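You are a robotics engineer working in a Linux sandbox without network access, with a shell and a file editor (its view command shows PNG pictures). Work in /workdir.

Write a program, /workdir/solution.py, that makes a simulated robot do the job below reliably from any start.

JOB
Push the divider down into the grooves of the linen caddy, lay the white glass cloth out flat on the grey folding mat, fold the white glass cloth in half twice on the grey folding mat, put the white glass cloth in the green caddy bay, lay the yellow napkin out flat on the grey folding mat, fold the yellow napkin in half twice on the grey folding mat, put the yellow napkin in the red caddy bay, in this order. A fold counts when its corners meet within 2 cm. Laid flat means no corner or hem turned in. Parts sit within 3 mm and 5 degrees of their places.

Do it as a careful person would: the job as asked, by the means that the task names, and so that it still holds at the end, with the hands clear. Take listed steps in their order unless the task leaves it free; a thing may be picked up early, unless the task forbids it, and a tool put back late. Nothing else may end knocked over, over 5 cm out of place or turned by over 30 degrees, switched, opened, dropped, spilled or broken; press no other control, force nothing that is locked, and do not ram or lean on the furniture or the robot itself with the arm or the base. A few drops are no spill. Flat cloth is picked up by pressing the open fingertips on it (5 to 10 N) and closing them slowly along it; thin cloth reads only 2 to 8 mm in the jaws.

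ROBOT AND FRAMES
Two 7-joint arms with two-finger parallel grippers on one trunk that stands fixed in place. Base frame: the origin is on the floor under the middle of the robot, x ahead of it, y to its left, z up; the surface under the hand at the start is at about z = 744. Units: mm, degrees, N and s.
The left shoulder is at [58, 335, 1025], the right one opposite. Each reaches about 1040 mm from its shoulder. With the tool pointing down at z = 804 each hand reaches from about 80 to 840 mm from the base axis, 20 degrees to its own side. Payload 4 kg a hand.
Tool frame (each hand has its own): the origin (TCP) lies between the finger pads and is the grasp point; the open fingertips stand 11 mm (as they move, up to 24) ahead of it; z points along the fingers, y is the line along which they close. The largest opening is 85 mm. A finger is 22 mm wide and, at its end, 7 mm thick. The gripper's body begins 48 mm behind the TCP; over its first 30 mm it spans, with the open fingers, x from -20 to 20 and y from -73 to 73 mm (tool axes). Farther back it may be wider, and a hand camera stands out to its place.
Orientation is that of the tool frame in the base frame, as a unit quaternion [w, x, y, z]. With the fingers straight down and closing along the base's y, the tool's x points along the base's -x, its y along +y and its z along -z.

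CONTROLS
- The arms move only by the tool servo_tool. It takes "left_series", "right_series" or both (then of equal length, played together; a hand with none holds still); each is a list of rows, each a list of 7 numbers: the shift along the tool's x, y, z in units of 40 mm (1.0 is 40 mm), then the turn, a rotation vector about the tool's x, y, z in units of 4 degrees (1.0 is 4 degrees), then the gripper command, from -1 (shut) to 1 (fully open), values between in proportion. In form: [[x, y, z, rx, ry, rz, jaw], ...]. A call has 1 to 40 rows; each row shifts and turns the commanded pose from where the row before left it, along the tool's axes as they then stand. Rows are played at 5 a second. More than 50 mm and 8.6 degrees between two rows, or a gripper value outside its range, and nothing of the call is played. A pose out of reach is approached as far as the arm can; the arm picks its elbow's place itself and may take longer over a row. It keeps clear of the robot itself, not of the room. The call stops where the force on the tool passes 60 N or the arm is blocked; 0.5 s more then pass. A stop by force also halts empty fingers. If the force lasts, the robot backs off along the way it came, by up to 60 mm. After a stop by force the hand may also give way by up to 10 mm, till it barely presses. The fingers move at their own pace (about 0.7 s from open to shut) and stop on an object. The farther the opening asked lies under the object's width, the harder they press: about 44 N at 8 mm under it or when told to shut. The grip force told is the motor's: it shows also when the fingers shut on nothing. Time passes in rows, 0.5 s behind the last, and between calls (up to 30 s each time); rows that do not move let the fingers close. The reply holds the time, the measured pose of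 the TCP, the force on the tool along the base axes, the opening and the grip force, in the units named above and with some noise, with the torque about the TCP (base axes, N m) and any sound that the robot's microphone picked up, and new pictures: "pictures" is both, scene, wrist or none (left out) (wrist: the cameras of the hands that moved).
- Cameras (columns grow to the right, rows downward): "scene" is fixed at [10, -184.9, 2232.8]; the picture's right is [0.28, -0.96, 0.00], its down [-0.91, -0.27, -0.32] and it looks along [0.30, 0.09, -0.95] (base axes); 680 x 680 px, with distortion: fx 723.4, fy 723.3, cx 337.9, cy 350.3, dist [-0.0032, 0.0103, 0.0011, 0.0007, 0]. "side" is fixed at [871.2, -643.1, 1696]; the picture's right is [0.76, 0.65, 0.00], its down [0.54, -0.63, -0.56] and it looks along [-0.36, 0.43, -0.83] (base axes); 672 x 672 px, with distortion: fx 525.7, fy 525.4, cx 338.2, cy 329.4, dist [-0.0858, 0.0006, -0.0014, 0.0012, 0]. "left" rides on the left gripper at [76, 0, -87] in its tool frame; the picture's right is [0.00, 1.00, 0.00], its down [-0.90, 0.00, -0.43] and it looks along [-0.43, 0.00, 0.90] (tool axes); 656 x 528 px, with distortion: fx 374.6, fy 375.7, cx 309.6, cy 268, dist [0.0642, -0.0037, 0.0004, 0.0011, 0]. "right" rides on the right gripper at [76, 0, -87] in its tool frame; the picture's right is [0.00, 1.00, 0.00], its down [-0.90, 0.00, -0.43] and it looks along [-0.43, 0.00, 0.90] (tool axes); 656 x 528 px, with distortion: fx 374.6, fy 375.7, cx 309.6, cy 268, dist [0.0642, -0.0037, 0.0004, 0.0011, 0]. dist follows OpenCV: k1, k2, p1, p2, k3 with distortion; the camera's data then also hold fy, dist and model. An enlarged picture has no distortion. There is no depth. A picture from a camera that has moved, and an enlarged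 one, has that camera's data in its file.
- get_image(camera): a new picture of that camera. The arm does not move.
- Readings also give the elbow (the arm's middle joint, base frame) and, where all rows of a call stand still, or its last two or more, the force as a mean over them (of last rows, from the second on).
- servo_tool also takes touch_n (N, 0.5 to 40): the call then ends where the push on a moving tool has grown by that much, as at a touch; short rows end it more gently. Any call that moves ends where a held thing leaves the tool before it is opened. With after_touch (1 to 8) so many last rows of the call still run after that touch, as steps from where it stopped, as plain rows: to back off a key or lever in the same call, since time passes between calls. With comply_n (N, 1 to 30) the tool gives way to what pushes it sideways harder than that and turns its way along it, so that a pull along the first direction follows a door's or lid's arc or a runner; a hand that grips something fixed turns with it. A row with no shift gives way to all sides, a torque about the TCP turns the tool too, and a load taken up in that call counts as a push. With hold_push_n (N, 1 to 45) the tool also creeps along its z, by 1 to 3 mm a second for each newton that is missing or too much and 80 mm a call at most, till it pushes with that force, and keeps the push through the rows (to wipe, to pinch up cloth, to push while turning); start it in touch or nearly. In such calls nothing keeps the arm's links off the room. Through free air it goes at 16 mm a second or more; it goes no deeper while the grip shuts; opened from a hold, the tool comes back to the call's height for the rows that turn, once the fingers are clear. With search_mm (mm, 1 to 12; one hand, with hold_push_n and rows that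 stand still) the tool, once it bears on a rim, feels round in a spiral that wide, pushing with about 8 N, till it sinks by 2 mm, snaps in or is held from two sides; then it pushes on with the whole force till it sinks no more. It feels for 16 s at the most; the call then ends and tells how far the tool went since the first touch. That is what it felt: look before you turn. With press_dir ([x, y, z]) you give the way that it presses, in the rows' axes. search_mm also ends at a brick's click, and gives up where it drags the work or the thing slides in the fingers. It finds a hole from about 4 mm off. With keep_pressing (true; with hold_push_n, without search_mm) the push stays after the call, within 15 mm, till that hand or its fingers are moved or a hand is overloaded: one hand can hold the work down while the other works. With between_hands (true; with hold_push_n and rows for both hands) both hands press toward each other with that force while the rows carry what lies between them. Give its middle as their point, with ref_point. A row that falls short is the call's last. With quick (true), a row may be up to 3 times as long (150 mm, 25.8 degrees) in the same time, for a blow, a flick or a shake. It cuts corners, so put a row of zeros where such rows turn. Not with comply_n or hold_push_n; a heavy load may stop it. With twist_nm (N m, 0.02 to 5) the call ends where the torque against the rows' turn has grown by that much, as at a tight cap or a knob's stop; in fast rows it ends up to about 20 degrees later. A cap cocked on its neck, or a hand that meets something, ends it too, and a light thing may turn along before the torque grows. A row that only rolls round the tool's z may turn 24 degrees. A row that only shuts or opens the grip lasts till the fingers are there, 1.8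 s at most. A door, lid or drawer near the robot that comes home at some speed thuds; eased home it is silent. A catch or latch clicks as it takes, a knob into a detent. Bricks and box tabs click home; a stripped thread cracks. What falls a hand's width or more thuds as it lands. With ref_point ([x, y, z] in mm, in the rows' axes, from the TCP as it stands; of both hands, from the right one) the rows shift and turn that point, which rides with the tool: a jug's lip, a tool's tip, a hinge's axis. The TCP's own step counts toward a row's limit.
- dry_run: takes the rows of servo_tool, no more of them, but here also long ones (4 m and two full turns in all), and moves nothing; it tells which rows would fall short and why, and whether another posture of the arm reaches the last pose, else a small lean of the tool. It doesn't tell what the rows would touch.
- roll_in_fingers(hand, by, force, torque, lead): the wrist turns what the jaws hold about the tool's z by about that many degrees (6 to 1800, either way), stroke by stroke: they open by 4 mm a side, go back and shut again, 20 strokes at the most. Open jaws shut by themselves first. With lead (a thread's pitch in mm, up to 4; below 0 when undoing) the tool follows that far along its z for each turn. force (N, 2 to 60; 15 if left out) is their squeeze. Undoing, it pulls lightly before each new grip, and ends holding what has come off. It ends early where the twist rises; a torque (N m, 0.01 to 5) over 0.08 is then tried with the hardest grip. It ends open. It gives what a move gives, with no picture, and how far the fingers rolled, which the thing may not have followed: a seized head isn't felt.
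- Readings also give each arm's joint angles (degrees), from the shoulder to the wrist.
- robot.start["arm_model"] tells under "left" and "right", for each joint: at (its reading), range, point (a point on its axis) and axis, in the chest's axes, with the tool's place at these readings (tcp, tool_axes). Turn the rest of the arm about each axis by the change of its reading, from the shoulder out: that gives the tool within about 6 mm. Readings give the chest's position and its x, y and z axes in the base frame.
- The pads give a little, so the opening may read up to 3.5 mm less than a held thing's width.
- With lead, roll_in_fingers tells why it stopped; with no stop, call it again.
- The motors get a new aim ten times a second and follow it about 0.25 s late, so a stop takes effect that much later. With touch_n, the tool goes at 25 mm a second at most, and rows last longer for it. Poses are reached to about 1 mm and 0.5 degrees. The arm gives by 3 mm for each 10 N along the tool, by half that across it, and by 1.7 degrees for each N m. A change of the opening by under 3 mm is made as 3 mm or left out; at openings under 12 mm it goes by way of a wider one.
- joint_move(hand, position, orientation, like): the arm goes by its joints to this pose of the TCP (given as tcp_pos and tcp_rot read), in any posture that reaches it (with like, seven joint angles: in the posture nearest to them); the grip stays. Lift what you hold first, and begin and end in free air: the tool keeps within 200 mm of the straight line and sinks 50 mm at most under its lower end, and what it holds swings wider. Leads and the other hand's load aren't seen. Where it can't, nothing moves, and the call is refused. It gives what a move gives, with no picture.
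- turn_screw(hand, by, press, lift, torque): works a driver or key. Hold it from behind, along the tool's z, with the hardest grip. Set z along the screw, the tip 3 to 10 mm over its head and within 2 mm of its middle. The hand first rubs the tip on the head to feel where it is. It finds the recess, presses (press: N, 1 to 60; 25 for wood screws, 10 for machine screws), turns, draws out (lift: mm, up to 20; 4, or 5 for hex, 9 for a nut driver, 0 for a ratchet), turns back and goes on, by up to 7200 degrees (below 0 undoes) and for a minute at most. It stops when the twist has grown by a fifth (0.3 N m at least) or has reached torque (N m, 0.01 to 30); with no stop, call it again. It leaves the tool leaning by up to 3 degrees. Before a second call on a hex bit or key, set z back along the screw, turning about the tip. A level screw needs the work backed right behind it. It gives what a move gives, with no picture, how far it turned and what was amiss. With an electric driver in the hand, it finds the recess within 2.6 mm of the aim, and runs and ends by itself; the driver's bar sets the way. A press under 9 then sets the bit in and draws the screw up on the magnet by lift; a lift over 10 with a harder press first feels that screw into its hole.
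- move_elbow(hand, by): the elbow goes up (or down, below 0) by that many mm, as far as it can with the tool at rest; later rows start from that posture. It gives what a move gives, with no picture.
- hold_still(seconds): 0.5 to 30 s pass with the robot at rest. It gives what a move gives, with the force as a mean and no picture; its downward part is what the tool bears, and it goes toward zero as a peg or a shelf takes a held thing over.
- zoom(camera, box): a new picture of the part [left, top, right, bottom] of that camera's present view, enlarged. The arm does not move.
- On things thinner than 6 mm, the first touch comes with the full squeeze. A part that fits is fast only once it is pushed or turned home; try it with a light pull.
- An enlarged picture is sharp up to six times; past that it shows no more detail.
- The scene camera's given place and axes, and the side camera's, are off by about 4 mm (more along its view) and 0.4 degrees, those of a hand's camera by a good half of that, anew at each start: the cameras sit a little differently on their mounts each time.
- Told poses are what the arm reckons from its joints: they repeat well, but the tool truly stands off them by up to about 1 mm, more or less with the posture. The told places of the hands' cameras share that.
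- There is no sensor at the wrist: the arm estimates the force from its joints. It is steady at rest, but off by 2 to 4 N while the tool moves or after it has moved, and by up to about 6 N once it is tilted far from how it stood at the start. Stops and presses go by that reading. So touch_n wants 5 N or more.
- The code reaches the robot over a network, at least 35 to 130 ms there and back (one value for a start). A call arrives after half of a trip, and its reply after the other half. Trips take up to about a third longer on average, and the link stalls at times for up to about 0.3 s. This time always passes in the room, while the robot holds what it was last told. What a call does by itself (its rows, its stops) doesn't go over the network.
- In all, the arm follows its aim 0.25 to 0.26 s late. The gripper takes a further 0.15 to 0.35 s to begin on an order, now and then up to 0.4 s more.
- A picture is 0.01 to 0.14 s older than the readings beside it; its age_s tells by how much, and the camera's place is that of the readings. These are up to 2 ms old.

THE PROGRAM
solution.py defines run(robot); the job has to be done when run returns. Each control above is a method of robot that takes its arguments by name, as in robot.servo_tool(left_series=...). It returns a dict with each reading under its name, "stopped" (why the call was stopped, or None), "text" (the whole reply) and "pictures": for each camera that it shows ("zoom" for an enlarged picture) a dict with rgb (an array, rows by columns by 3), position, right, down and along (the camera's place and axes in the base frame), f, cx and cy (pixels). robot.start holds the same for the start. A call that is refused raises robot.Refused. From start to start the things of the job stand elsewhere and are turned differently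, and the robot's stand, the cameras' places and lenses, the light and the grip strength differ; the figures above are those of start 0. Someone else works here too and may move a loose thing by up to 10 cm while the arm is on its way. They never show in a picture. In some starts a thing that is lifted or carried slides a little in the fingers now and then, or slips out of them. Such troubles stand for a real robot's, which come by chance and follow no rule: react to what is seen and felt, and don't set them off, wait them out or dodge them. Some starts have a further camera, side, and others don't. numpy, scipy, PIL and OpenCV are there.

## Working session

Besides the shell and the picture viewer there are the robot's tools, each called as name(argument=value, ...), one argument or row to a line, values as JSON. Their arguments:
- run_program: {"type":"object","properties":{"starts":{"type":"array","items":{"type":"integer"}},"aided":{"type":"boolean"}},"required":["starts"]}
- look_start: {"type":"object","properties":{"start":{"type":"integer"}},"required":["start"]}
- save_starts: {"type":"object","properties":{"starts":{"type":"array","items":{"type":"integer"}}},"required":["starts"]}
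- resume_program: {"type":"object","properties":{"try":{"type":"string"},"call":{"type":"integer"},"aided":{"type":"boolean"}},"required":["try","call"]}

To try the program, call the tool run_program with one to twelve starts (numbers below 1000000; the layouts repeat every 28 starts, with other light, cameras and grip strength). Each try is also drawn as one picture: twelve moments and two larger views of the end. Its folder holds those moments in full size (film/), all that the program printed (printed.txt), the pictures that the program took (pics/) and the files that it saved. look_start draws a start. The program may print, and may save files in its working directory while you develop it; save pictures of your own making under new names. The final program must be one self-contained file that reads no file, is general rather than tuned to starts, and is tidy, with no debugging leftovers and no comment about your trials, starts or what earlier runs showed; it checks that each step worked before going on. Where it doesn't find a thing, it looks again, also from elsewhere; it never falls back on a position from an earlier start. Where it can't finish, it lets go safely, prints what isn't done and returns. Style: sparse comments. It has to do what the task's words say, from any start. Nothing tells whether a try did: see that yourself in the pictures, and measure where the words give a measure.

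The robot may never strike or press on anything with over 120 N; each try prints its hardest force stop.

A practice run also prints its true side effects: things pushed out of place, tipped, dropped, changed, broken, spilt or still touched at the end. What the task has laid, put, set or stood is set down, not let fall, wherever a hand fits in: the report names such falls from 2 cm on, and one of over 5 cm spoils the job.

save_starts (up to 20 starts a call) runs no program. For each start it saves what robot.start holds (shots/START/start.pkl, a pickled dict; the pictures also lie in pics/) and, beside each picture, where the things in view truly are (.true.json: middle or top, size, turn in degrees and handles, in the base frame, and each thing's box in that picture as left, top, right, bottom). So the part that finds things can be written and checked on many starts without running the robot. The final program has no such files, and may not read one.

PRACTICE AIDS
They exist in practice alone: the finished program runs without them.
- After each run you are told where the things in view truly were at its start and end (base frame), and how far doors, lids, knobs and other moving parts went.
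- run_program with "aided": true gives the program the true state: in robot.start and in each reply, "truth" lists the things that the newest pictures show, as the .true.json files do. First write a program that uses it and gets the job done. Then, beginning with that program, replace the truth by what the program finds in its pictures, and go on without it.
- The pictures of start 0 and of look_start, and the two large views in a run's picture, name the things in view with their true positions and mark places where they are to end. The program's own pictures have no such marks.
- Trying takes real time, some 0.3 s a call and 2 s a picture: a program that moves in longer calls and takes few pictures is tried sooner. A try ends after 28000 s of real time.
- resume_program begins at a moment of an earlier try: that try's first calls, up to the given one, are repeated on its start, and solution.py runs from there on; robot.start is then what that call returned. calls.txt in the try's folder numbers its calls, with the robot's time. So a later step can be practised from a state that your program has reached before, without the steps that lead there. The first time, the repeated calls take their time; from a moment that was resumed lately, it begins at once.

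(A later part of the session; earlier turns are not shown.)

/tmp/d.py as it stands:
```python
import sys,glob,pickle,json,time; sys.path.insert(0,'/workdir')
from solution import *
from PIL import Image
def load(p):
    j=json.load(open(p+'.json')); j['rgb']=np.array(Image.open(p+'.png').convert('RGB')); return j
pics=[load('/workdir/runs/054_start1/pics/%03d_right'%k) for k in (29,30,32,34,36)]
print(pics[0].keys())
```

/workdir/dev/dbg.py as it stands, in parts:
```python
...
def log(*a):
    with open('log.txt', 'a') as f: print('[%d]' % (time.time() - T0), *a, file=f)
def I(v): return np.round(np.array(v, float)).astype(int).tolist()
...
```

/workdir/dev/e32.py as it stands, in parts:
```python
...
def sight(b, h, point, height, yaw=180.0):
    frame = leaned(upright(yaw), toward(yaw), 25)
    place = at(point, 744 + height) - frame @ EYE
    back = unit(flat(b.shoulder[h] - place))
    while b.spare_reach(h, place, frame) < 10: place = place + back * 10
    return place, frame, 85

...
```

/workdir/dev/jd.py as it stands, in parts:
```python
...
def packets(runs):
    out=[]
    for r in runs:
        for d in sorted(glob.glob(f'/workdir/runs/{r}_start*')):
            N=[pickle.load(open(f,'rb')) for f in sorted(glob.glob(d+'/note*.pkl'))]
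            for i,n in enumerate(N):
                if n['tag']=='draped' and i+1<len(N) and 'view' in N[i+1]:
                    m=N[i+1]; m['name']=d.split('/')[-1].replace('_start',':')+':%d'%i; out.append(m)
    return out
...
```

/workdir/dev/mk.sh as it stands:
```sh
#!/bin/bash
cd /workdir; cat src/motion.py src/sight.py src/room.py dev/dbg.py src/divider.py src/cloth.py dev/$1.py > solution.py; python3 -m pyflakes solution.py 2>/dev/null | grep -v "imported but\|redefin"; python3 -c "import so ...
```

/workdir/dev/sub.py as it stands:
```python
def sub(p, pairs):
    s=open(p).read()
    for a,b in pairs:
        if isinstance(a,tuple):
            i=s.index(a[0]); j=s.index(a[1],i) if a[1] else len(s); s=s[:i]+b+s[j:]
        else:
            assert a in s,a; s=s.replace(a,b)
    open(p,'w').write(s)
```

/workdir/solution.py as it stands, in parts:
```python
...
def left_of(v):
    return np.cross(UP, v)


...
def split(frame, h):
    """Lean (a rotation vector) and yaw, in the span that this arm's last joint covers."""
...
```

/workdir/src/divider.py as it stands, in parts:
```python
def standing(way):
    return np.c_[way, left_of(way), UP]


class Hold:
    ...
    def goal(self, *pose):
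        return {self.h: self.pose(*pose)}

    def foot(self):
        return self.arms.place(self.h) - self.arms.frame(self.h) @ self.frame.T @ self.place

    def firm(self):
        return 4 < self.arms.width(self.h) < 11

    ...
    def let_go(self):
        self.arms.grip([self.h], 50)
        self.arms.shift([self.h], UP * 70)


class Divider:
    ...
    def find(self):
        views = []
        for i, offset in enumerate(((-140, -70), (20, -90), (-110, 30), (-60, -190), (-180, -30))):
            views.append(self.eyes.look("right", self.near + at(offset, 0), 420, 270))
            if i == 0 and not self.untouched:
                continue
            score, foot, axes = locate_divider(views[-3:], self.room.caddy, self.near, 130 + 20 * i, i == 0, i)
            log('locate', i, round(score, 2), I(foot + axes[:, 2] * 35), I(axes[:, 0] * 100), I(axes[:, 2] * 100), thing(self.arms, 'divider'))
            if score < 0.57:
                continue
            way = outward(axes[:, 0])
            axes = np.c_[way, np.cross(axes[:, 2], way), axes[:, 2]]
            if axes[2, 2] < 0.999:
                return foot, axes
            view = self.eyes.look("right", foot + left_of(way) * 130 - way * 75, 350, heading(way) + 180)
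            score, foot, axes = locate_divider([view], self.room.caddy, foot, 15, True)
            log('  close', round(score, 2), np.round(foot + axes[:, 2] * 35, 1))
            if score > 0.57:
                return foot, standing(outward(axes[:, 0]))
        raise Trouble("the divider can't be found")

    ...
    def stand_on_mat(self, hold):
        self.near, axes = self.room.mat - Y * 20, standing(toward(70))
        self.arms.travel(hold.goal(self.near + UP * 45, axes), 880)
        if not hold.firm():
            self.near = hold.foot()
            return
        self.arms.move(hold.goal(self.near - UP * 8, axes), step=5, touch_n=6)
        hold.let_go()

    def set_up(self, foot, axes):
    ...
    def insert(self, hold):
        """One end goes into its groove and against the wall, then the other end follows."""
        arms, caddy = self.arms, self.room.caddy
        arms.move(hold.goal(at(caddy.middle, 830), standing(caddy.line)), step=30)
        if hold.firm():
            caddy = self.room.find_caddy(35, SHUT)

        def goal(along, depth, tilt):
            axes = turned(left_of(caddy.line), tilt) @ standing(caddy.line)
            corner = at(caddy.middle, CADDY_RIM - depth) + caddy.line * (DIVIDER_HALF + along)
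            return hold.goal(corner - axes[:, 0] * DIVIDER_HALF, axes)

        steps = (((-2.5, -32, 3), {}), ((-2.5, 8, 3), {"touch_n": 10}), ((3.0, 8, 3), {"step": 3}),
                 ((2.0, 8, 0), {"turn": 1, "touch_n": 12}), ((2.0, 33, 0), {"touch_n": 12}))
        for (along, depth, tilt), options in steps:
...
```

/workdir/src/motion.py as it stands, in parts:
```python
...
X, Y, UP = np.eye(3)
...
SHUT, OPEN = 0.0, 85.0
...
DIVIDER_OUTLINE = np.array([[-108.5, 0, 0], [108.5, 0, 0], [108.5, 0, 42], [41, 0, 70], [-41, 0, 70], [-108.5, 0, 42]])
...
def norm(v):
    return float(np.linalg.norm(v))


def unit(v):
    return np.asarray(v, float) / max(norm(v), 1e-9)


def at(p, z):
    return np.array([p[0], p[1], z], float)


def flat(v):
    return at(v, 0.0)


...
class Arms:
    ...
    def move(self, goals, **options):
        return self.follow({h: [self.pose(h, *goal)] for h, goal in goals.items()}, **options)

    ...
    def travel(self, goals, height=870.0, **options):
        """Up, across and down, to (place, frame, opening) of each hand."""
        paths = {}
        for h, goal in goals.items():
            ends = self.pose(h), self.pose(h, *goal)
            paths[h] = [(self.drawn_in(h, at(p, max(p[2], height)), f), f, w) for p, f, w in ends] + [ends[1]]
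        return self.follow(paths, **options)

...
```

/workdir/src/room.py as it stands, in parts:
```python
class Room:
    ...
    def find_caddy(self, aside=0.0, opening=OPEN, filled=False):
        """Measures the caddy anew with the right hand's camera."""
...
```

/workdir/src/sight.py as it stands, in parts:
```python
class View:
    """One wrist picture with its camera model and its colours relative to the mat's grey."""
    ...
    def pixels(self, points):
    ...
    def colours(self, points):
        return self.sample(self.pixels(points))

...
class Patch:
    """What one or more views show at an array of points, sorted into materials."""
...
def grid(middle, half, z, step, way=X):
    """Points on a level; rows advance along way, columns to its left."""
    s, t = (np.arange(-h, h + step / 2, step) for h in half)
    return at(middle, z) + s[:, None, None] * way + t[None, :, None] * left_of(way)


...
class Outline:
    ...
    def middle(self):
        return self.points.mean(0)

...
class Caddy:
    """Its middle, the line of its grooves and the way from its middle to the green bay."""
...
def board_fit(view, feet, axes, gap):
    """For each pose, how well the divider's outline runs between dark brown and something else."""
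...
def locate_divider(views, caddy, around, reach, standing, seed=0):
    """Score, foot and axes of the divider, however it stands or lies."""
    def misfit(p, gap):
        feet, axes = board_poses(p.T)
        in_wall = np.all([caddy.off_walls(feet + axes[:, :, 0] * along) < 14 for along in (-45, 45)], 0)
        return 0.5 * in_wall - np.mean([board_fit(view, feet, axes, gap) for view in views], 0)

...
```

```bash
cd /workdir && cat >> /tmp/d.py <<'E'
v0=View(pics[1],np.zeros(6),1); grey=np.median(Patch([v0],grid((520,-330),(60,40),744,4)).rgb.reshape(-1,3),0)
views=[View(p,np.zeros(6),grey) for p in pics[1:]]
caddy=Caddy((565,-583),unit(np.array([-100.,-10,0])))
for vs in (views[:2],views[:3],views[1:]):
    t=time.time(); s,f,a=locate_divider(vs,caddy,np.array([634,-409,0.]),25,False,0); print('true',round(s,2),I(f+a[:,2]*35),I(a[:,0]*100),round(time.time()-t,1))
    for near,reach in (((634,-480),100),((634,-480),150),((660,-500),150)):
        print(near,reach,[ (round(s,2),I((f+a[:,2]*35)[:2])) for s,f,a in (locate_divider(vs,caddy,np.array(near),reach,False,k) for k in range(3))])
E
python3 /tmp/d.py
```

```text
dict_keys(['position', 'right', 'down', 'along', 'f', 'cx', 'cy', 'fy', 'dist', 'model', 'age_s', 'rgb'])
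true 0.45 [640, -415, 780] [5, 100, 0] 4.2
(634, -480) 100 [(np.float64(0.45), [638, -409]), (np.float64(0.45), [638, -409]), (np.float64(0.45), [638, -409])]
(634, -480) 150 [(np.float64(0.55), [780, -552]), (np.float64(0.55), [780, -552]), (np.float64(0.55), [781, -551])]
(660, -500) 150 [(np.float64(0.55), [780, -552]), (np.float64(0.55), [780, -551]), (np.float64(0.55), [780, -551])]
true 0.42 [637, -408, 800] [8, 96, -27] 5.4
(634, -480) 100 [(np.float64(0.43), [729, -569]), (np.float64(0.43), [726, -570]), (np.float64(0.43), [728, -569])]
(634, -480) 150 [(np.float64(0.55), [780, -540]), (np.float64(0.55), [780, -540]), (np.float64(0.55), [780, -540])]
(660, -500) 150 [(np.float64(0.55), [780, -540]), (np.float64(0.55), [780, -540]), (np.float64(0.55), [780, -540])]
true 0.46 [637, -408, 802] [8, 96, -27] 5.8
(634, -480) 100 [(np.float64(0.46), [637, -408]), (np.float64(0.46), [637, -408]), (np.float64(0.46), [637, -408])]
(634, -480) 150 [(np.float64(0.47), [781, -573]), (np.float64(0.47), [780, -573]), (np.float64(0.47), [779, -573])]
(660, -500) 150 [(np.float64(0.47), [779, -573]), (np.float64(0.47), [779, -573]), (np.float64(0.48), [781, -573])]
```

```bash
cd /workdir && sed -i '/^for vs in/,$d' /tmp/d.py && cat >> /tmp/d.py <<'E'
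from PIL import ImageDraw
s,f,a=locate_divider(views[1:],caddy,np.array([634,-409,0.]),25,False,0)
M=Image.new('RGB',(4*480,800))
for k,v in enumerate(views):
    print(board_fit(v,f[None],a[None],1.5),board_fit(v,f[None],a[None],3))
    c=v.pixels(f+a[:,2]*35); im=Image.fromarray(v.picture['rgb']).crop((int(c[0])-72,int(c[1])-120,int(c[0])+72,int(c[1])+120)).resize((480,800),Image.BICUBIC); d=ImageDraw.Draw(im)
    for side in (-4,4):
        P=(v.pixels(f+DIVIDER_OUTLINE@a.T+side*a[:,1])+.5-(int(c[0])-72,int(c[1])-120))*10/3
        for p in P: d.ellipse([p[0]-2,p[1]-2,p[0]+2,p[1]+2],fill='cyan')
    M.paste(im,(k*480,0))
    for q in (f+a[:,2]*70,f+a[:,2]*35,f+a[:,2]*20+a[:,0]*60,f+a[:,2]*20-a[:,0]*60): 
        r,g,b=np.log(v.colours(q[None,None]))[0,0]; print('   ',np.round([r-g,g-b,g],2),end='')
    print()
M.save('/workdir/pics/m.png')
E
python3 /tmp/d.py
```

```text
dict_keys(['position', 'right', 'down', 'along', 'f', 'cx', 'cy', 'fy', 'dist', 'model', 'age_s', 'rgb'])
[0.33441659] [0.58807033]
    [ 0.34  0.24 -0.13]    [ 0.33  0.3  -0.58]    [ 0.24  0.16 -0.41]    [ 0.39  0.4  -0.29]
[0.49422799] [0.68001621]
    [ 0.32  0.25 -0.08]    [ 0.39  0.38 -0.63]    [ 0.27  0.21 -0.76]    [ 0.54  0.58 -0.66]
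[0.38396265] [0.53585815]
    [ 0.34  0.31 -0.28]    [ 0.39  0.27 -0.65]    [ 0.34  0.26 -0.74]    [ 0.44  0.53 -0.69]
[0.51447134] [0.65996547]
    [ 0.34  0.3  -0.14]    [ 0.44  0.36 -0.77]    [ 0.4   0.27 -1.05]    [ 0.53  0.56 -0.74]
```

View /workdir/pics/m.png

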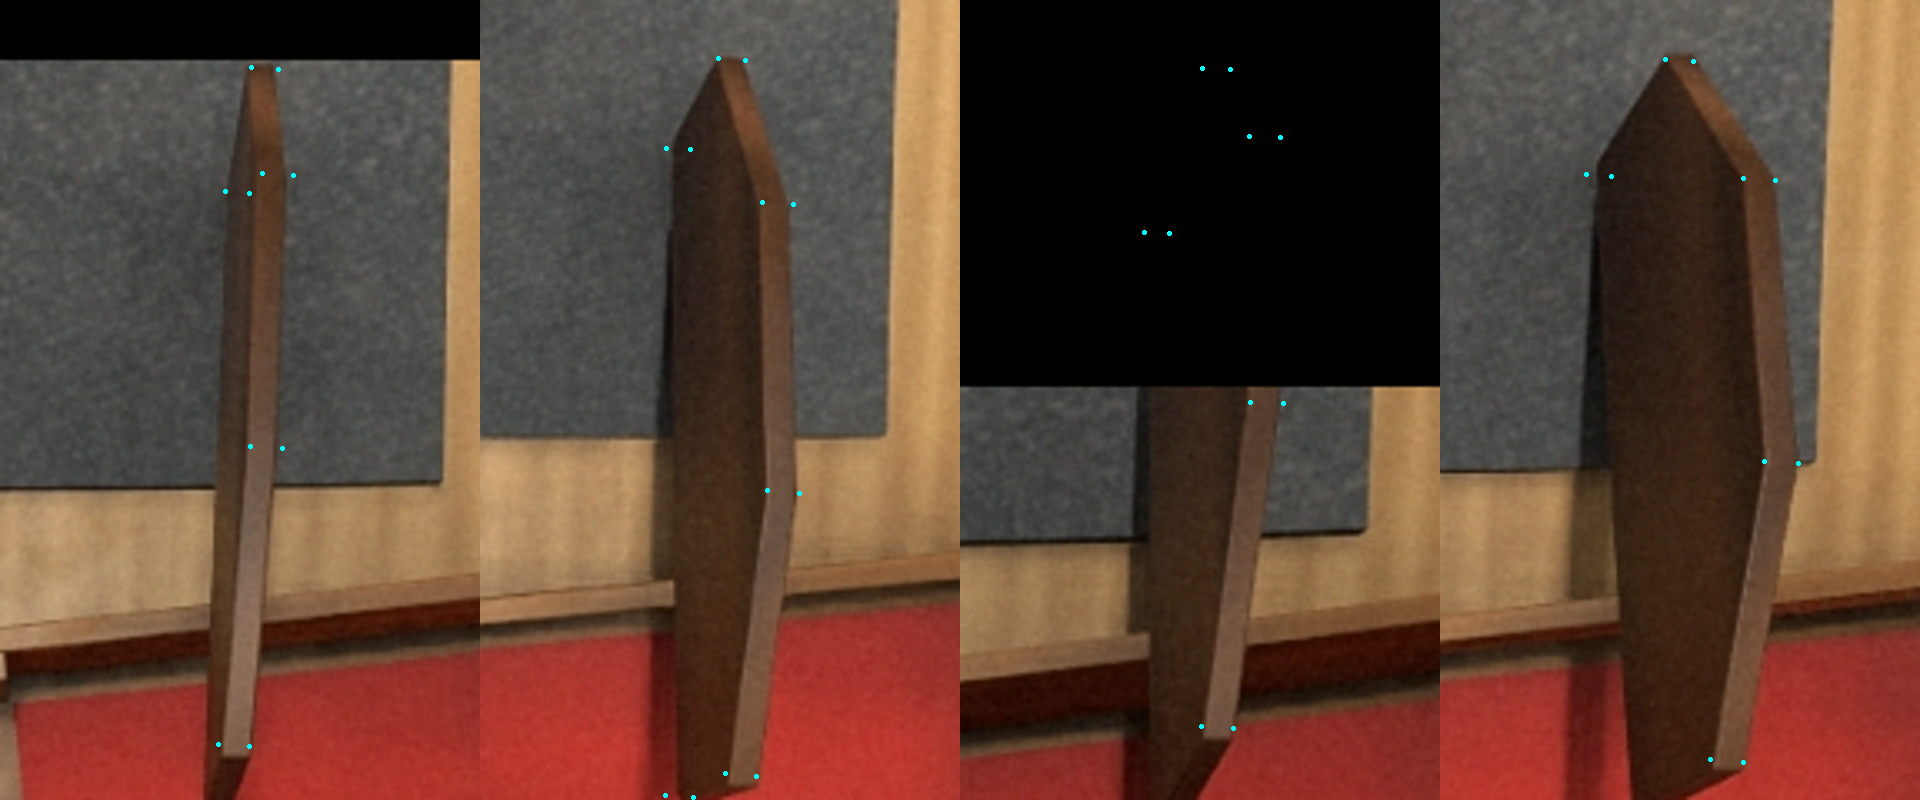

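```bash
cd /workdir && for k in 029 030 032 034 036; do python3 -c "
import json; j=json.load(open('runs/054_start1/pics/${k}_right.json')); print('$k', j['position'], j['along'])"; done; cat runs/054_start1/calls.txt | sed -n 10,28p
```

```text
029 [465.1, -568.8, 1163.3] [0.0036, -0.0082, -1.0]
030 [572.4, -561.9, 1163.3] [-0.0005, -0.0063, -1.0]
032 [493.8, -469.2, 1164.7] [-0.0, -0.0084, -1.0]
034 [495.0, -647.7, 1163.3] [-0.0008, -0.0071, -1.0]
036 [425.8, -528.4, 1163.9] [-0.0012, -0.0078, -1.0]
10 45.8 s servo_tool
11 48.1 s servo_tool
12 50.9 s servo_tool
13 53.3 s servo_tool
14 56.7 s servo_tool
15 58.1 s servo_tool
16 59.2 s servo_tool
17 62.5 s servo_tool
18 64.2 s servo_tool
19 65.1 s servo_tool
20 67.3 s servo_tool
21 69.1 s servo_tool
22 75.7 s servo_tool
23 84.1 s servo_tool
24 92.3 s servo_tool
25 99.6 s servo_tool
26 100.3 s servo_tool
27 101.0 s servo_tool
28 101.8 s servo_tool
```

```bash
cd /workdir && python3 - <<'E'
import sys; sys.path.insert(0,'dev')
from sub import sub
sub('src/sight.py', [
('''        return 0.5 * in_wall - np.mean''','''        behind = (feet[:, 0] > caddy.middle[0] + 185) & (abs(feet[:, 1] - caddy.middle[1]) < 220)
        return 0.5 * (in_wall | behind) - np.mean''')])
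sub('src/divider.py', [
('''self.near, 130 + 20 * i, i == 0, i)''','''self.near, 130 + 10 * i, i == 0, i)'''),
('''            if score < 0.57:
                continue''','''            if score < 0.59 - 0.03 * i:
                continue'''),
('''((-140, -70), (20, -90), (-110, 30), (-60, -190), (-180, -30))''','''((-140, -70), (20, -70), (-110, 30), (-60, -130), (-180, -30))'''),
('''        self.arms.travel(hold.goal(self.near + UP * 45, axes), 880)
        if not hold.firm():
            self.near = hold.foot()
            return
        self.arms.move(hold.goal(self.near - UP * 8, axes), step=5, touch_n=6)
        hold.let_go()
''','''        if self.carry(hold, self.near + UP * 45, axes):
            self.arms.move(hold.goal(self.near - UP * 8, axes), step=5, touch_n=6)
        hold.let_go()

    def carry(self, hold, foot, axes):
        """Whether the board arrives; if not, it lies a little way back along the path."""
        start = hold.foot()
        self.arms.travel(hold.goal(foot, axes), 880, step=30)
        if not hold.firm():
            way_back = flat(start - hold.foot())
            self.near = hold.foot() + unit(way_back) * min(80, norm(way_back))
        return hold.firm()
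'''),
('''        arms.move(hold.goal(at(caddy.middle, 830), standing(caddy.line)), step=30)
        if hold.firm():
            caddy = self.room.find_caddy(35, SHUT)
''','''        if not self.carry(hold, at(caddy.middle, 830), standing(caddy.line)):
            hold.let_go()
            return False
        caddy = self.room.find_caddy(35, SHUT)
'''),
])
E
grep -n "def pick" -A16 src/divider.py
```

```text
87:    def pick(self, foot, axes):
88-        arms = self.arms
89-        hold, tipped = self.plan(foot, axes)
90-        up = tipped[:, 2]
91-        arms.travel(hold.goal(foot + up * 45, tipped, 50), 890)
92-        blocked = arms.move(hold.goal(foot, tipped, 50), touch_n=14)["stopped"]
93-        if blocked or not hold.close():
94-            hold.let_go()
95-            return None
96-        arms.move(hold.goal(foot + up * 30, tipped), step=10)
97-        arms.move(hold.goal(at(foot - X * 30, 812), standing(unit(flat(axes[:, 0])))), step=20)
98-        return hold if hold.firm() else None
99-
100-    def stand_on_mat(self, hold):
101-        self.near, axes = self.room.mat - Y * 20, standing(toward(70))
102-        if self.carry(hold, self.near + UP * 45, axes):
103-            self.arms.move(hold.goal(self.near - UP * 8, axes), step=5, touch_n=6)
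```

```bash
cd /workdir && for f in runs/05[234]_start*/log.txt; do awk -v d=${f:5:11} '/spots/ {on=1; c=$2} on && /  pinch / {p=substr($0,index($0,"pinch")+6)} on && /SPREAD/ && / see / {print d, c, p, substr($0,index($0," a ")); on=0}' $f; done | tr -d '[],()' | sed 's/ at .*//' | sort -k2,2 -s
```

```text
052_start12 white 3.2 28.9 746 2.0 28.6 746  a 2 -4 -1 3 b 14 -5 -7 -1 SPREAD 21
052_start14 white 4.0 5.6 746 2.3 9.0 746  a 4 -6 1 2 b 6 2 0 -8 SPREAD 15
052_start16 white 1.9 12.6 746 2.3 13.6 746  a -1 -4 2 3 b 7 1 -1 -7 SPREAD 15
052_start18 white 2.5 6.2 746 2.0 41.5 745  a 6 -11 1 5 b -1 -2 -1 4 SPREAD 17
052_start3/ white 4.0 5.2 747  a -13 -10 6 17 b -26 27 40 -41 SPREAD 81
052_start6/ white 1.9 25.9 746 2.4 25.5 746  a 4 -17 6 7 b -6 -3 2 7 SPREAD 26
054_start10 white 3.2 26.9 4.3 2.2  a 17 -14 -16 12 b -11 10 11 -11 SPREAD 39
054_start13 white 3.2 16.0 1.5 42.8  a 12 -21 4 5 b -22 13 7 2 SPREAD 49
054_start2/ white 3.7 4.6 2.1 43.7  a 5 -8 -1 4 b 3 5 -5 -3 SPREAD 14
054_start23 white 5.3 3.2 2.4 20.9  a 3 -9 3 3 b 22 -15 -11 4 SPREAD 39
054_start25 white 8.0 17.0 2.1 30.2  a 24 -23 -4 3 b -18 -7 1 25 SPREAD 49
054_start4/ white 3.3 42.6 2.0 43.0  a 2 -4 -1 4 b 9 -1 -6 -2 SPREAD 16
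054_start5/ white 1.9 41.5 1.9 41.9  a 3 -6 -1 4 b 10 -3 -5 -2 SPREAD 16
054_start7/ white 3.5 24.9 1.6 24.5  a 20 -26 0 6 b -9 10 -1 0 SPREAD 50
054_start8/ white 4.1 20.6 1.9 21.5  a 22 -26 -2 5 b -14 13 9 -8 SPREAD 56
054_start9/ white 8.4 21.8 2.5 21.6  a -1 -4 1 3 b 7 -5 -6 5 SPREAD 13
052_start12 yellow 4.4 4.7 746 1.6 28.7 746  a 4 -4 -2 2 b 5 0 -2 -2 SPREAD 9
052_start14 yellow 3.6 9.6 746 3.1 8.9 746  a -1 4 9 -12 b 21 -22 -15 17 SPREAD 43
052_start16 yellow 3.4 9.6 747 1.9 7.0 745  a 7 -5 0 -2 b 2 -3 1 0 SPREAD 15
052_start18 yellow 2.8 4.6 746 2.0 5.3 745  a 0 1 1 -3 b -13 12 11 -9 SPREAD 25
052_start3/ yellow 2.3 7.8 746 2.0 9.2 745  a 5 -6 -1 1 b 1 -1 -3 3 SPREAD 12
052_start6/ yellow 4.1 3.7 746 1.9 7.1 745  a 10 -17 3 5 b 6 -11 0 6 SPREAD 32
054_start4/ yellow 2.4 42.7 1.5 42.7  a 30 -23 -10 2 b -30 18 13 -1 SPREAD 72
054_start4/ yellow 2.9 42.4 2.0 43.1  a 25 -19 -9 3 b -13 -8 14 7 SPREAD 44
```

```bash
cd /workdir && cat > /tmp/s.py <<'E'
import sys,glob,pickle,re; sys.path.insert(0,'/workdir')
from solution import *
out=[]
for d in sorted(glob.glob('/workdir/runs/05[1-6]_start*')):
    N=[pickle.load(open(f,'rb')) for f in sorted(glob.glob(d+'/note*.pkl'))]
    L=open(d+'/log.txt').read().splitlines()
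    W=[]
    for i,l in enumerate(L):
        if ' spots ' in l:
            p=next((x for x in L[i:] if '  pinch ' in x),None); W.append([float(x) for x in re.findall(r'[\d.]+',p[p.index('pinch'):])] if p else None)
    var=next((l[l.index('VARIANT')+8:] for l in L if 'VARIANT' in l),'')
    k=0
    for i,n in enumerate(N):
        if n['tag']!='spots': continue
        if k>=len(W): break
        w=W[k]; k+=1; C=n['C']; S,E=n['extra']; v=unit(flat(C[2]-C[3])); u=left_of(v)
        if not w or abs(norm(C[2]-C[3])-(360 if n['colour']=='white' else 302))>12: continue
        m=next((x for x in N[i:] if x['tag']=='see'),None)
        if m is None or m['way'] is None: continue
        G=(m['C']-m['C'].mean(0))@np.array([-m['way'],-left_of(m['way'])]).T; sp=max(norm(p-q) for p in m['C'] for q in m['C'])
        mi=(C[2]+C[3])/2; mo=(C[0]+C[1])/2; o=N[i-1]['points']@np.c_[v,u]; sel=abs(o[:,1]-(S@u-8))<10
        out.append('%s %-8s S-in %4.1f S-out %4.1f E-in %4.1f E-out %4.1f Sb %3.0f Eb %3.0f len %3.0f | S %3.1f %2.0f | fan %3.0f off %3.0f A %3.0f sp %3.0f %s'%(n['colour'][0],d.split('/')[-1].replace('_start',':'),(S-mi)@v,(S-mo)@v,(E-mi)@v,(E-mo)@v,(S-mi)@u,(E-mi)@u,np.ptp(o[sel,0]),w[0],w[1],(G[0,1]+G[3,1]-G[1,1]-G[2,1])/2,(G[0,1]+G[1,1]-G[2,1]-G[3,1])/2,G[0,0]-G[1,0],sp,re.sub("[{}': ]|white|yellow","",var)[:28]))
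print('\n'.join(sorted(out,key=lambda s:(s[0],float(s[16:21])))))
E
python3 /tmp/s.py
```

```text
w 056:291  S-in -5.7 S-out -0.4 E-in -1.9 E-out  3.4 Sb 105 Eb -28 len 359 | S 2.7 25 | fan  -1 off   5 A  -0 sp  10 gap0,late6
w 056:291  S-in -3.6 S-out  0.4 E-in -2.1 E-out  1.8 Sb 116 Eb -17 len 369 | S 2.1 24 | fan   0 off   8 A  16 sp  17 gap0,late6
w 055:67   S-in -3.3 S-out  2.1 E-in -2.5 E-out  2.9 Sb 118 Eb -13 len 369 | S 6.8 27 | fan  12 off  11 A  17 sp  24 ew54,gap0
w 051:291  S-in -3.2 S-out  8.4 E-in -2.7 E-out  8.9 Sb 117 Eb -13 len 367 | S 3.1  6 | fan  -2 off   5 A  18 sp  19 cut0
w 052:6    S-in -3.0 S-out  8.5 E-in -2.4 E-out  9.1 Sb 117 Eb -18 len 362 | S 1.9 26 | fan   1 off -10 A  21 sp  26 gap7,stillTrue(24,34,10,8,18
w 054:8    S-in -3.0 S-out  3.1 E-in -0.9 E-out  5.2 Sb 114 Eb -14 len 366 | S 4.1 21 | fan -23 off  -1 A  49 sp  56 opening54,rows10
w 055:11   S-in -3.0 S-out  3.7 E-in -1.9 E-out  4.8 Sb 118 Eb -13 len 370 | S 1.9 27 | fan  -0 off  10 A  12 sp  18 
w 051:11   S-in -2.8 S-out  2.7 E-in -1.0 E-out  4.5 Sb 118 Eb -12 len 369 | S 1.9 13 | fan   0 off   6 A  13 sp  14 
w 054:23   S-in -2.7 S-out -0.1 E-in -0.4 E-out  2.2 Sb 113 Eb -18 len 365 | S 5.3  3 | fan  26 off   7 A  12 sp  39 opening46,rows5
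w 051:67   S-in -2.6 S-out 10.1 E-in -3.1 E-out  9.5 Sb 119 Eb -12 len 366 | S 2.5 10 | fan  -8 off   5 A  33 sp  37 cut0
w 054:4    S-in -2.6 S-out -1.8 E-in -0.7 E-out  0.2 Sb 113 Eb -16 len 364 | S 3.3 43 | fan   7 off   9 A   6 sp  16 opening46,rows10
w 054:5    S-in -2.6 S-out  0.4 E-in -2.0 E-out  1.0 Sb 112 Eb -18 len 367 | S 1.9 42 | fan   8 off   6 A   9 sp  16 opening46,rows10
w 054:7    S-in -2.6 S-out  3.1 E-in -1.5 E-out  4.3 Sb 115 Eb -16 len 365 | S 3.5 25 | fan  -9 off   1 A  46 sp  50 opening54,rows10
w 056:151  S-in -2.4 S-out  3.2 E-in -1.2 E-out  4.3 Sb 118 Eb -14 len 367 | S 3.2 22 | fan  14 off  11 A   9 sp  25 slide14,left45,e_in1
w 056:235  S-in -2.4 S-out  3.8 E-in -0.7 E-out  5.5 Sb 117 Eb -15 len 366 | S 4.6 13 | fan  10 off   9 A  13 sp  20 slide14,left45,e_in1
w 056:11   S-in -2.3 S-out  5.2 E-in -1.7 E-out  5.9 Sb 119 Eb -10 len 367 | S 8.9 27 | fan  -7 off  -8 A  23 sp  25 slide16,e_in3
w 051:39   S-in -2.2 S-out  2.4 E-in -0.2 E-out  4.3 Sb 127 Eb -10 len 368 | S 3.4  2 | fan  11 off   6 A  14 sp  20 s_in5
w 052:18   S-in -2.2 S-out  4.6 E-in -1.9 E-out  4.9 Sb 115 Eb -15 len 362 | S 2.5  6 | fan   3 off  -3 A  17 sp  17 gap7,stillTrue(22,30,8,0,8)
w 051:123  S-in -2.1 S-out  4.1 E-in -0.7 E-out  5.4 Sb 116 Eb -14 len 368 | S 2.4  4 | fan  -2 off   9 A   9 sp  16 
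w 054:10   S-in -2.0 S-out  2.0 E-in -0.6 E-out  3.4 Sb 115 Eb -15 len 366 | S 3.2 27 | fan -21 off  -0 A  31 sp  39 opening54,rows5
w 051:319  S-in -1.9 S-out  1.8 E-in -0.6 E-out  3.1 Sb 118 Eb -18 len 368 | S 2.9  4 | fan   7 off   4 A  13 sp  17 slide0,e_in4
w 052:12   S-in -1.9 S-out  5.4 E-in -1.5 E-out  5.7 Sb 114 Eb -16 len 361 | S 3.2 29 | fan  13 off   8 A   7 sp  21 gap4,stillFalse(22,30,8,0,8)
w 054:2    S-in -1.9 S-out  2.0 E-in -1.0 E-out  3.0 Sb 115 Eb -16 len 366 | S 3.7  5 | fan  -0 off   8 A  13 sp  14 opening54,rows5
w 054:9    S-in -1.9 S-out  2.8 E-in -2.0 E-out  2.8 Sb 114 Eb -16 len 366 | S 8.4 22 | fan  11 off   2 A   3 sp  13 opening46,rows5
w 055:291  S-in -1.9 S-out  2.1 E-in -2.0 E-out  1.9 Sb 118 Eb  -2 len 370 | S 2.1 25 | fan   6 off  17 A  19 sp  23 slide0,e_in12,e_lean7,gap0
w 056:123  S-in -1.9 S-out  2.3 E-in -1.0 E-out  3.1 Sb 113 Eb -18 len 363 | S 3.2 26 | fan  11 off  13 A   5 sp  24 gap0,late6
w 056:207  S-in -1.8 S-out  4.3 E-in -3.5 E-out  2.6 Sb 113 Eb -19 len 369 | S 1.9 27 | fan  -0 off   6 A  15 sp  16 gap0,late6
w 052:14   S-in -1.7 S-out  6.9 E-in -0.5 E-out  8.2 Sb 115 Eb -15 len 363 | S 4.0  6 | fan  -2 off   8 A  10 sp  15 gap7,stillFalse(22,30,10,0,1
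w 052:16   S-in -1.7 S-out  5.0 E-in -1.4 E-out  5.4 Sb 116 Eb -13 len 365 | S 1.9 13 | fan   0 off   8 A   4 sp  15 gap4,stillFalse(24,34,10,8,1
w 051:151  S-in -1.6 S-out  2.5 E-in -1.1 E-out  3.1 Sb 125 Eb -14 len 368 | S 4.1  3 | fan  15 off  10 A  12 sp  27 s_in5
w 054:25   S-in -1.6 S-out  9.0 E-in -2.2 E-out  8.4 Sb 120 Eb -15 len 362 | S 8.0 17 | fan   6 off -25 A  48 sp  49 opening54,rows5
w 055:151  S-in -1.6 S-out  2.0 E-in -1.6 E-out  2.0 Sb 117 Eb  -5 len 368 | S 2.0 22 | fan  10 off  10 A  14 sp  21 slide0,e_in9,e_lean16,gap0,e
w 051:95   S-in -1.5 S-out  3.4 E-in -0.8 E-out  4.1 Sb 117 Eb -18 len 368 | S 2.4 12 | fan  -0 off   9 A  14 sp  17 slide0,e_in4
w 056:207  S-in -1.4 S-out  2.0 E-in -0.9 E-out  2.5 Sb 118 Eb -14 len 370 | S 1.9 27 | fan  -0 off   8 A  15 sp  16 gap0,late6
w 054:13   S-in -1.3 S-out  1.9 E-in -2.2 E-out  1.0 Sb 116 Eb -15 len 368 | S 3.2 16 | fan -20 off  -9 A  33 sp  49 opening46,rows10
w 056:95   S-in -1.3 S-out  5.7 E-in -2.0 E-out  5.0 Sb 118 Eb -12 len 367 | S 1.9 36 | fan   4 off   6 A  19 sp  20 slide16,e_in3
w 056:95   S-in -1.2 S-out  1.9 E-in -0.5 E-out  2.6 Sb 116 Eb -14 len 363 | S 7.2 20 | fan  -4 off  -1 A   2 sp  15 slide16,e_in3
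w 051:179  S-in -1.1 S-out  9.1 E-in  0.8 E-out 11.0 Sb 119 Eb -13 len 367 | S 2.5  9 | fan   1 off   8 A  11 sp  17 cut0
w 051:235  S-in -1.1 S-out  5.0 E-in  0.3 E-out  6.5 Sb 118 Eb -14 len 367 | S 2.7  5 | fan   3 off   8 A  11 sp  15 
w 055:179  S-in -1.0 S-out  3.3 E-in  0.2 E-out  4.5 Sb 119 Eb -13 len 368 | S 2.0 40 | fan   0 off   8 A  11 sp  15 
w 056:123  S-in -1.0 S-out  3.5 E-in -0.9 E-out  3.6 Sb 117 Eb -13 len 368 | S 2.0 26 | fan   6 off   6 A  13 sp  17 gap0,late6
w 051:207  S-in -0.9 S-out  4.3 E-in  0.7 E-out  5.9 Sb 116 Eb -20 len 369 | S 2.4 10 | fan   2 off   8 A  14 sp  17 slide0,e_in4
w 055:123  S-in -0.9 S-out  1.4 E-in  0.0 E-out  2.3 Sb 115 Eb  -3 len 368 | S 2.0 27 | fan -27 off  88 A  12 sp 132 slide0,e_in12,e_lean7,gap0
w 055:319  S-in -0.9 S-out  1.7 E-in -0.3 E-out  2.4 Sb 119 Eb  -4 len 368 | S 2.2 27 | fan  13 off  10 A  18 sp  24 slide0,e_in9,e_lean16,gap0,e
w 055:235  S-in -0.7 S-out  4.2 E-in  0.9 E-out  5.8 Sb 117 Eb -14 len 367 | S 1.9 35 | fan   1 off   9 A  12 sp  20 ew54,gap0
w 055:207  S-in -0.6 S-out  5.8 E-in -1.4 E-out  5.0 Sb 119 Eb -15 len 370 | S 1.9 26 | fan   3 off   6 A  15 sp  17 ew40
w 055:39   S-in -0.6 S-out  2.0 E-in  0.8 E-out  3.5 Sb 120 Eb -10 len 364 | S 1.9 23 | fan   3 off  17 A  19 sp  25 ew40
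w 055:95   S-in -0.6 S-out  4.3 E-in -0.8 E-out  4.1 Sb 117 Eb  -2 len 368 | S 1.9 36 | fan   3 off  17 A  18 sp  22 slide0,e_in12,e_lean12,gap0
w 056:319  S-in -0.6 S-out  2.8 E-in -0.3 E-out  3.0 Sb 118 Eb -10 len 365 | S 2.2 28 | fan   5 off  10 A  12 sp  16 slide14,left45,e_in1
w 055:151  S-in  0.4 S-out  2.4 E-in  0.6 E-out  2.5 Sb 109 Eb -13 len 360 | S 2.0 22 | fan  -3 off   4 A  29 sp  37 slide0,e_in9,e_lean16,gap0,e
w 052:3    S-in  1.0 S-out  6.3 E-in  0.1 E-out  5.4 Sb 116 Eb -17 len 362 | S 5.6  7 | fan -77 off  -8 A  59 sp 103 gap4,stillTrue(22,30,10,0,18
w 056:179  S-in  1.1 S-out  4.7 E-in  1.7 E-out  5.3 Sb 121 Eb  -9 len 368 | S 2.8 40 | fan  13 off  12 A   9 sp  25 slide16,e_in3
w 055:263  S-in  1.2 S-out  3.3 E-in  2.6 E-out  4.8 Sb 116 Eb  -4 len 370 | S 2.0 44 | fan   3 off  14 A  21 sp  21 slide0,e_in12,e_lean12,gap0
w 056:263  S-in  1.6 S-out 11.9 E-in  0.1 E-out 10.4 Sb 121 Eb -13 len 369 | S 2.3 44 | fan   9 off -24 A  48 sp  58 slide16,e_in3
w 051:263  S-in  2.5 S-out  8.6 E-in  3.3 E-out  9.5 Sb 123 Eb -15 len 369 | S 1.6 44 | fan  -4 off   3 A  22 sp  25 s_in5
w 055:319  S-in  4.3 S-out -2.6 E-in 15.3 E-out  8.3 Sb 105 Eb -14 len 342 | S 4.7  4 | fan  -3 off  95 A  24 sp 116 slide0,e_in9,e_lean16,gap0,e
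y 052:6    S-in  0.5 S-out  1.5 E-in  3.0 E-out  4.0 Sb 125 Eb -13 len 299 | S 4.1  4 | fan  11 off  -6 A  27 sp  32 gap7,stillTrue(24,34,10,8,18
y 052:14   S-in  0.9 S-out  0.3 E-in  2.7 E-out  2.2 Sb 127 Eb -11 len 298 | S 3.6 10 | fan  38 off  -2 A  -5 sp  43 gap7,stillFalse(22,30,10,0,1
y 054:4    S-in  0.9 S-out -0.4 E-in  5.7 E-out  4.4 Sb 123 Eb -13 len 294 | S 2.9 42 | fan  -6 off -21 A  44 sp  44 opening46,rows10
y 052:18   S-in  1.2 S-out  1.5 E-in  3.0 E-out  3.3 Sb 127 Eb -10 len 297 | S 2.8  5 | fan -22 off  -1 A  -1 sp  25 gap7,stillTrue(22,30,8,0,8)
y 052:12   S-in  1.6 S-out  5.8 E-in  2.0 E-out  6.2 Sb 129 Eb -10 len 299 | S 4.4  5 | fan   2 off   5 A   7 sp   9 gap4,stillFalse(22,30,8,0,8)
y 052:16   S-in  2.2 S-out  2.4 E-in  4.0 E-out  4.3 Sb 128 Eb  -9 len 299 | S 3.4 10 | fan   2 off  -1 A  13 sp  15 gap4,stillFalse(24,34,10,8,1
y 054:4    S-in  2.3 S-out  1.8 E-in  1.1 E-out  0.7 Sb 128 Eb  -8 len 299 | S 2.4 43 | fan -31 off -12 A  53 sp  72 opening46,rows10
y 052:3    S-in  2.5 S-out -0.2 E-in  3.4 E-out  0.7 Sb 126 Eb -10 len 301 | S 2.3  8 | fan   4 off  -0 A  11 sp  12 gap4,stillTrue(22,30,10,0,18
```

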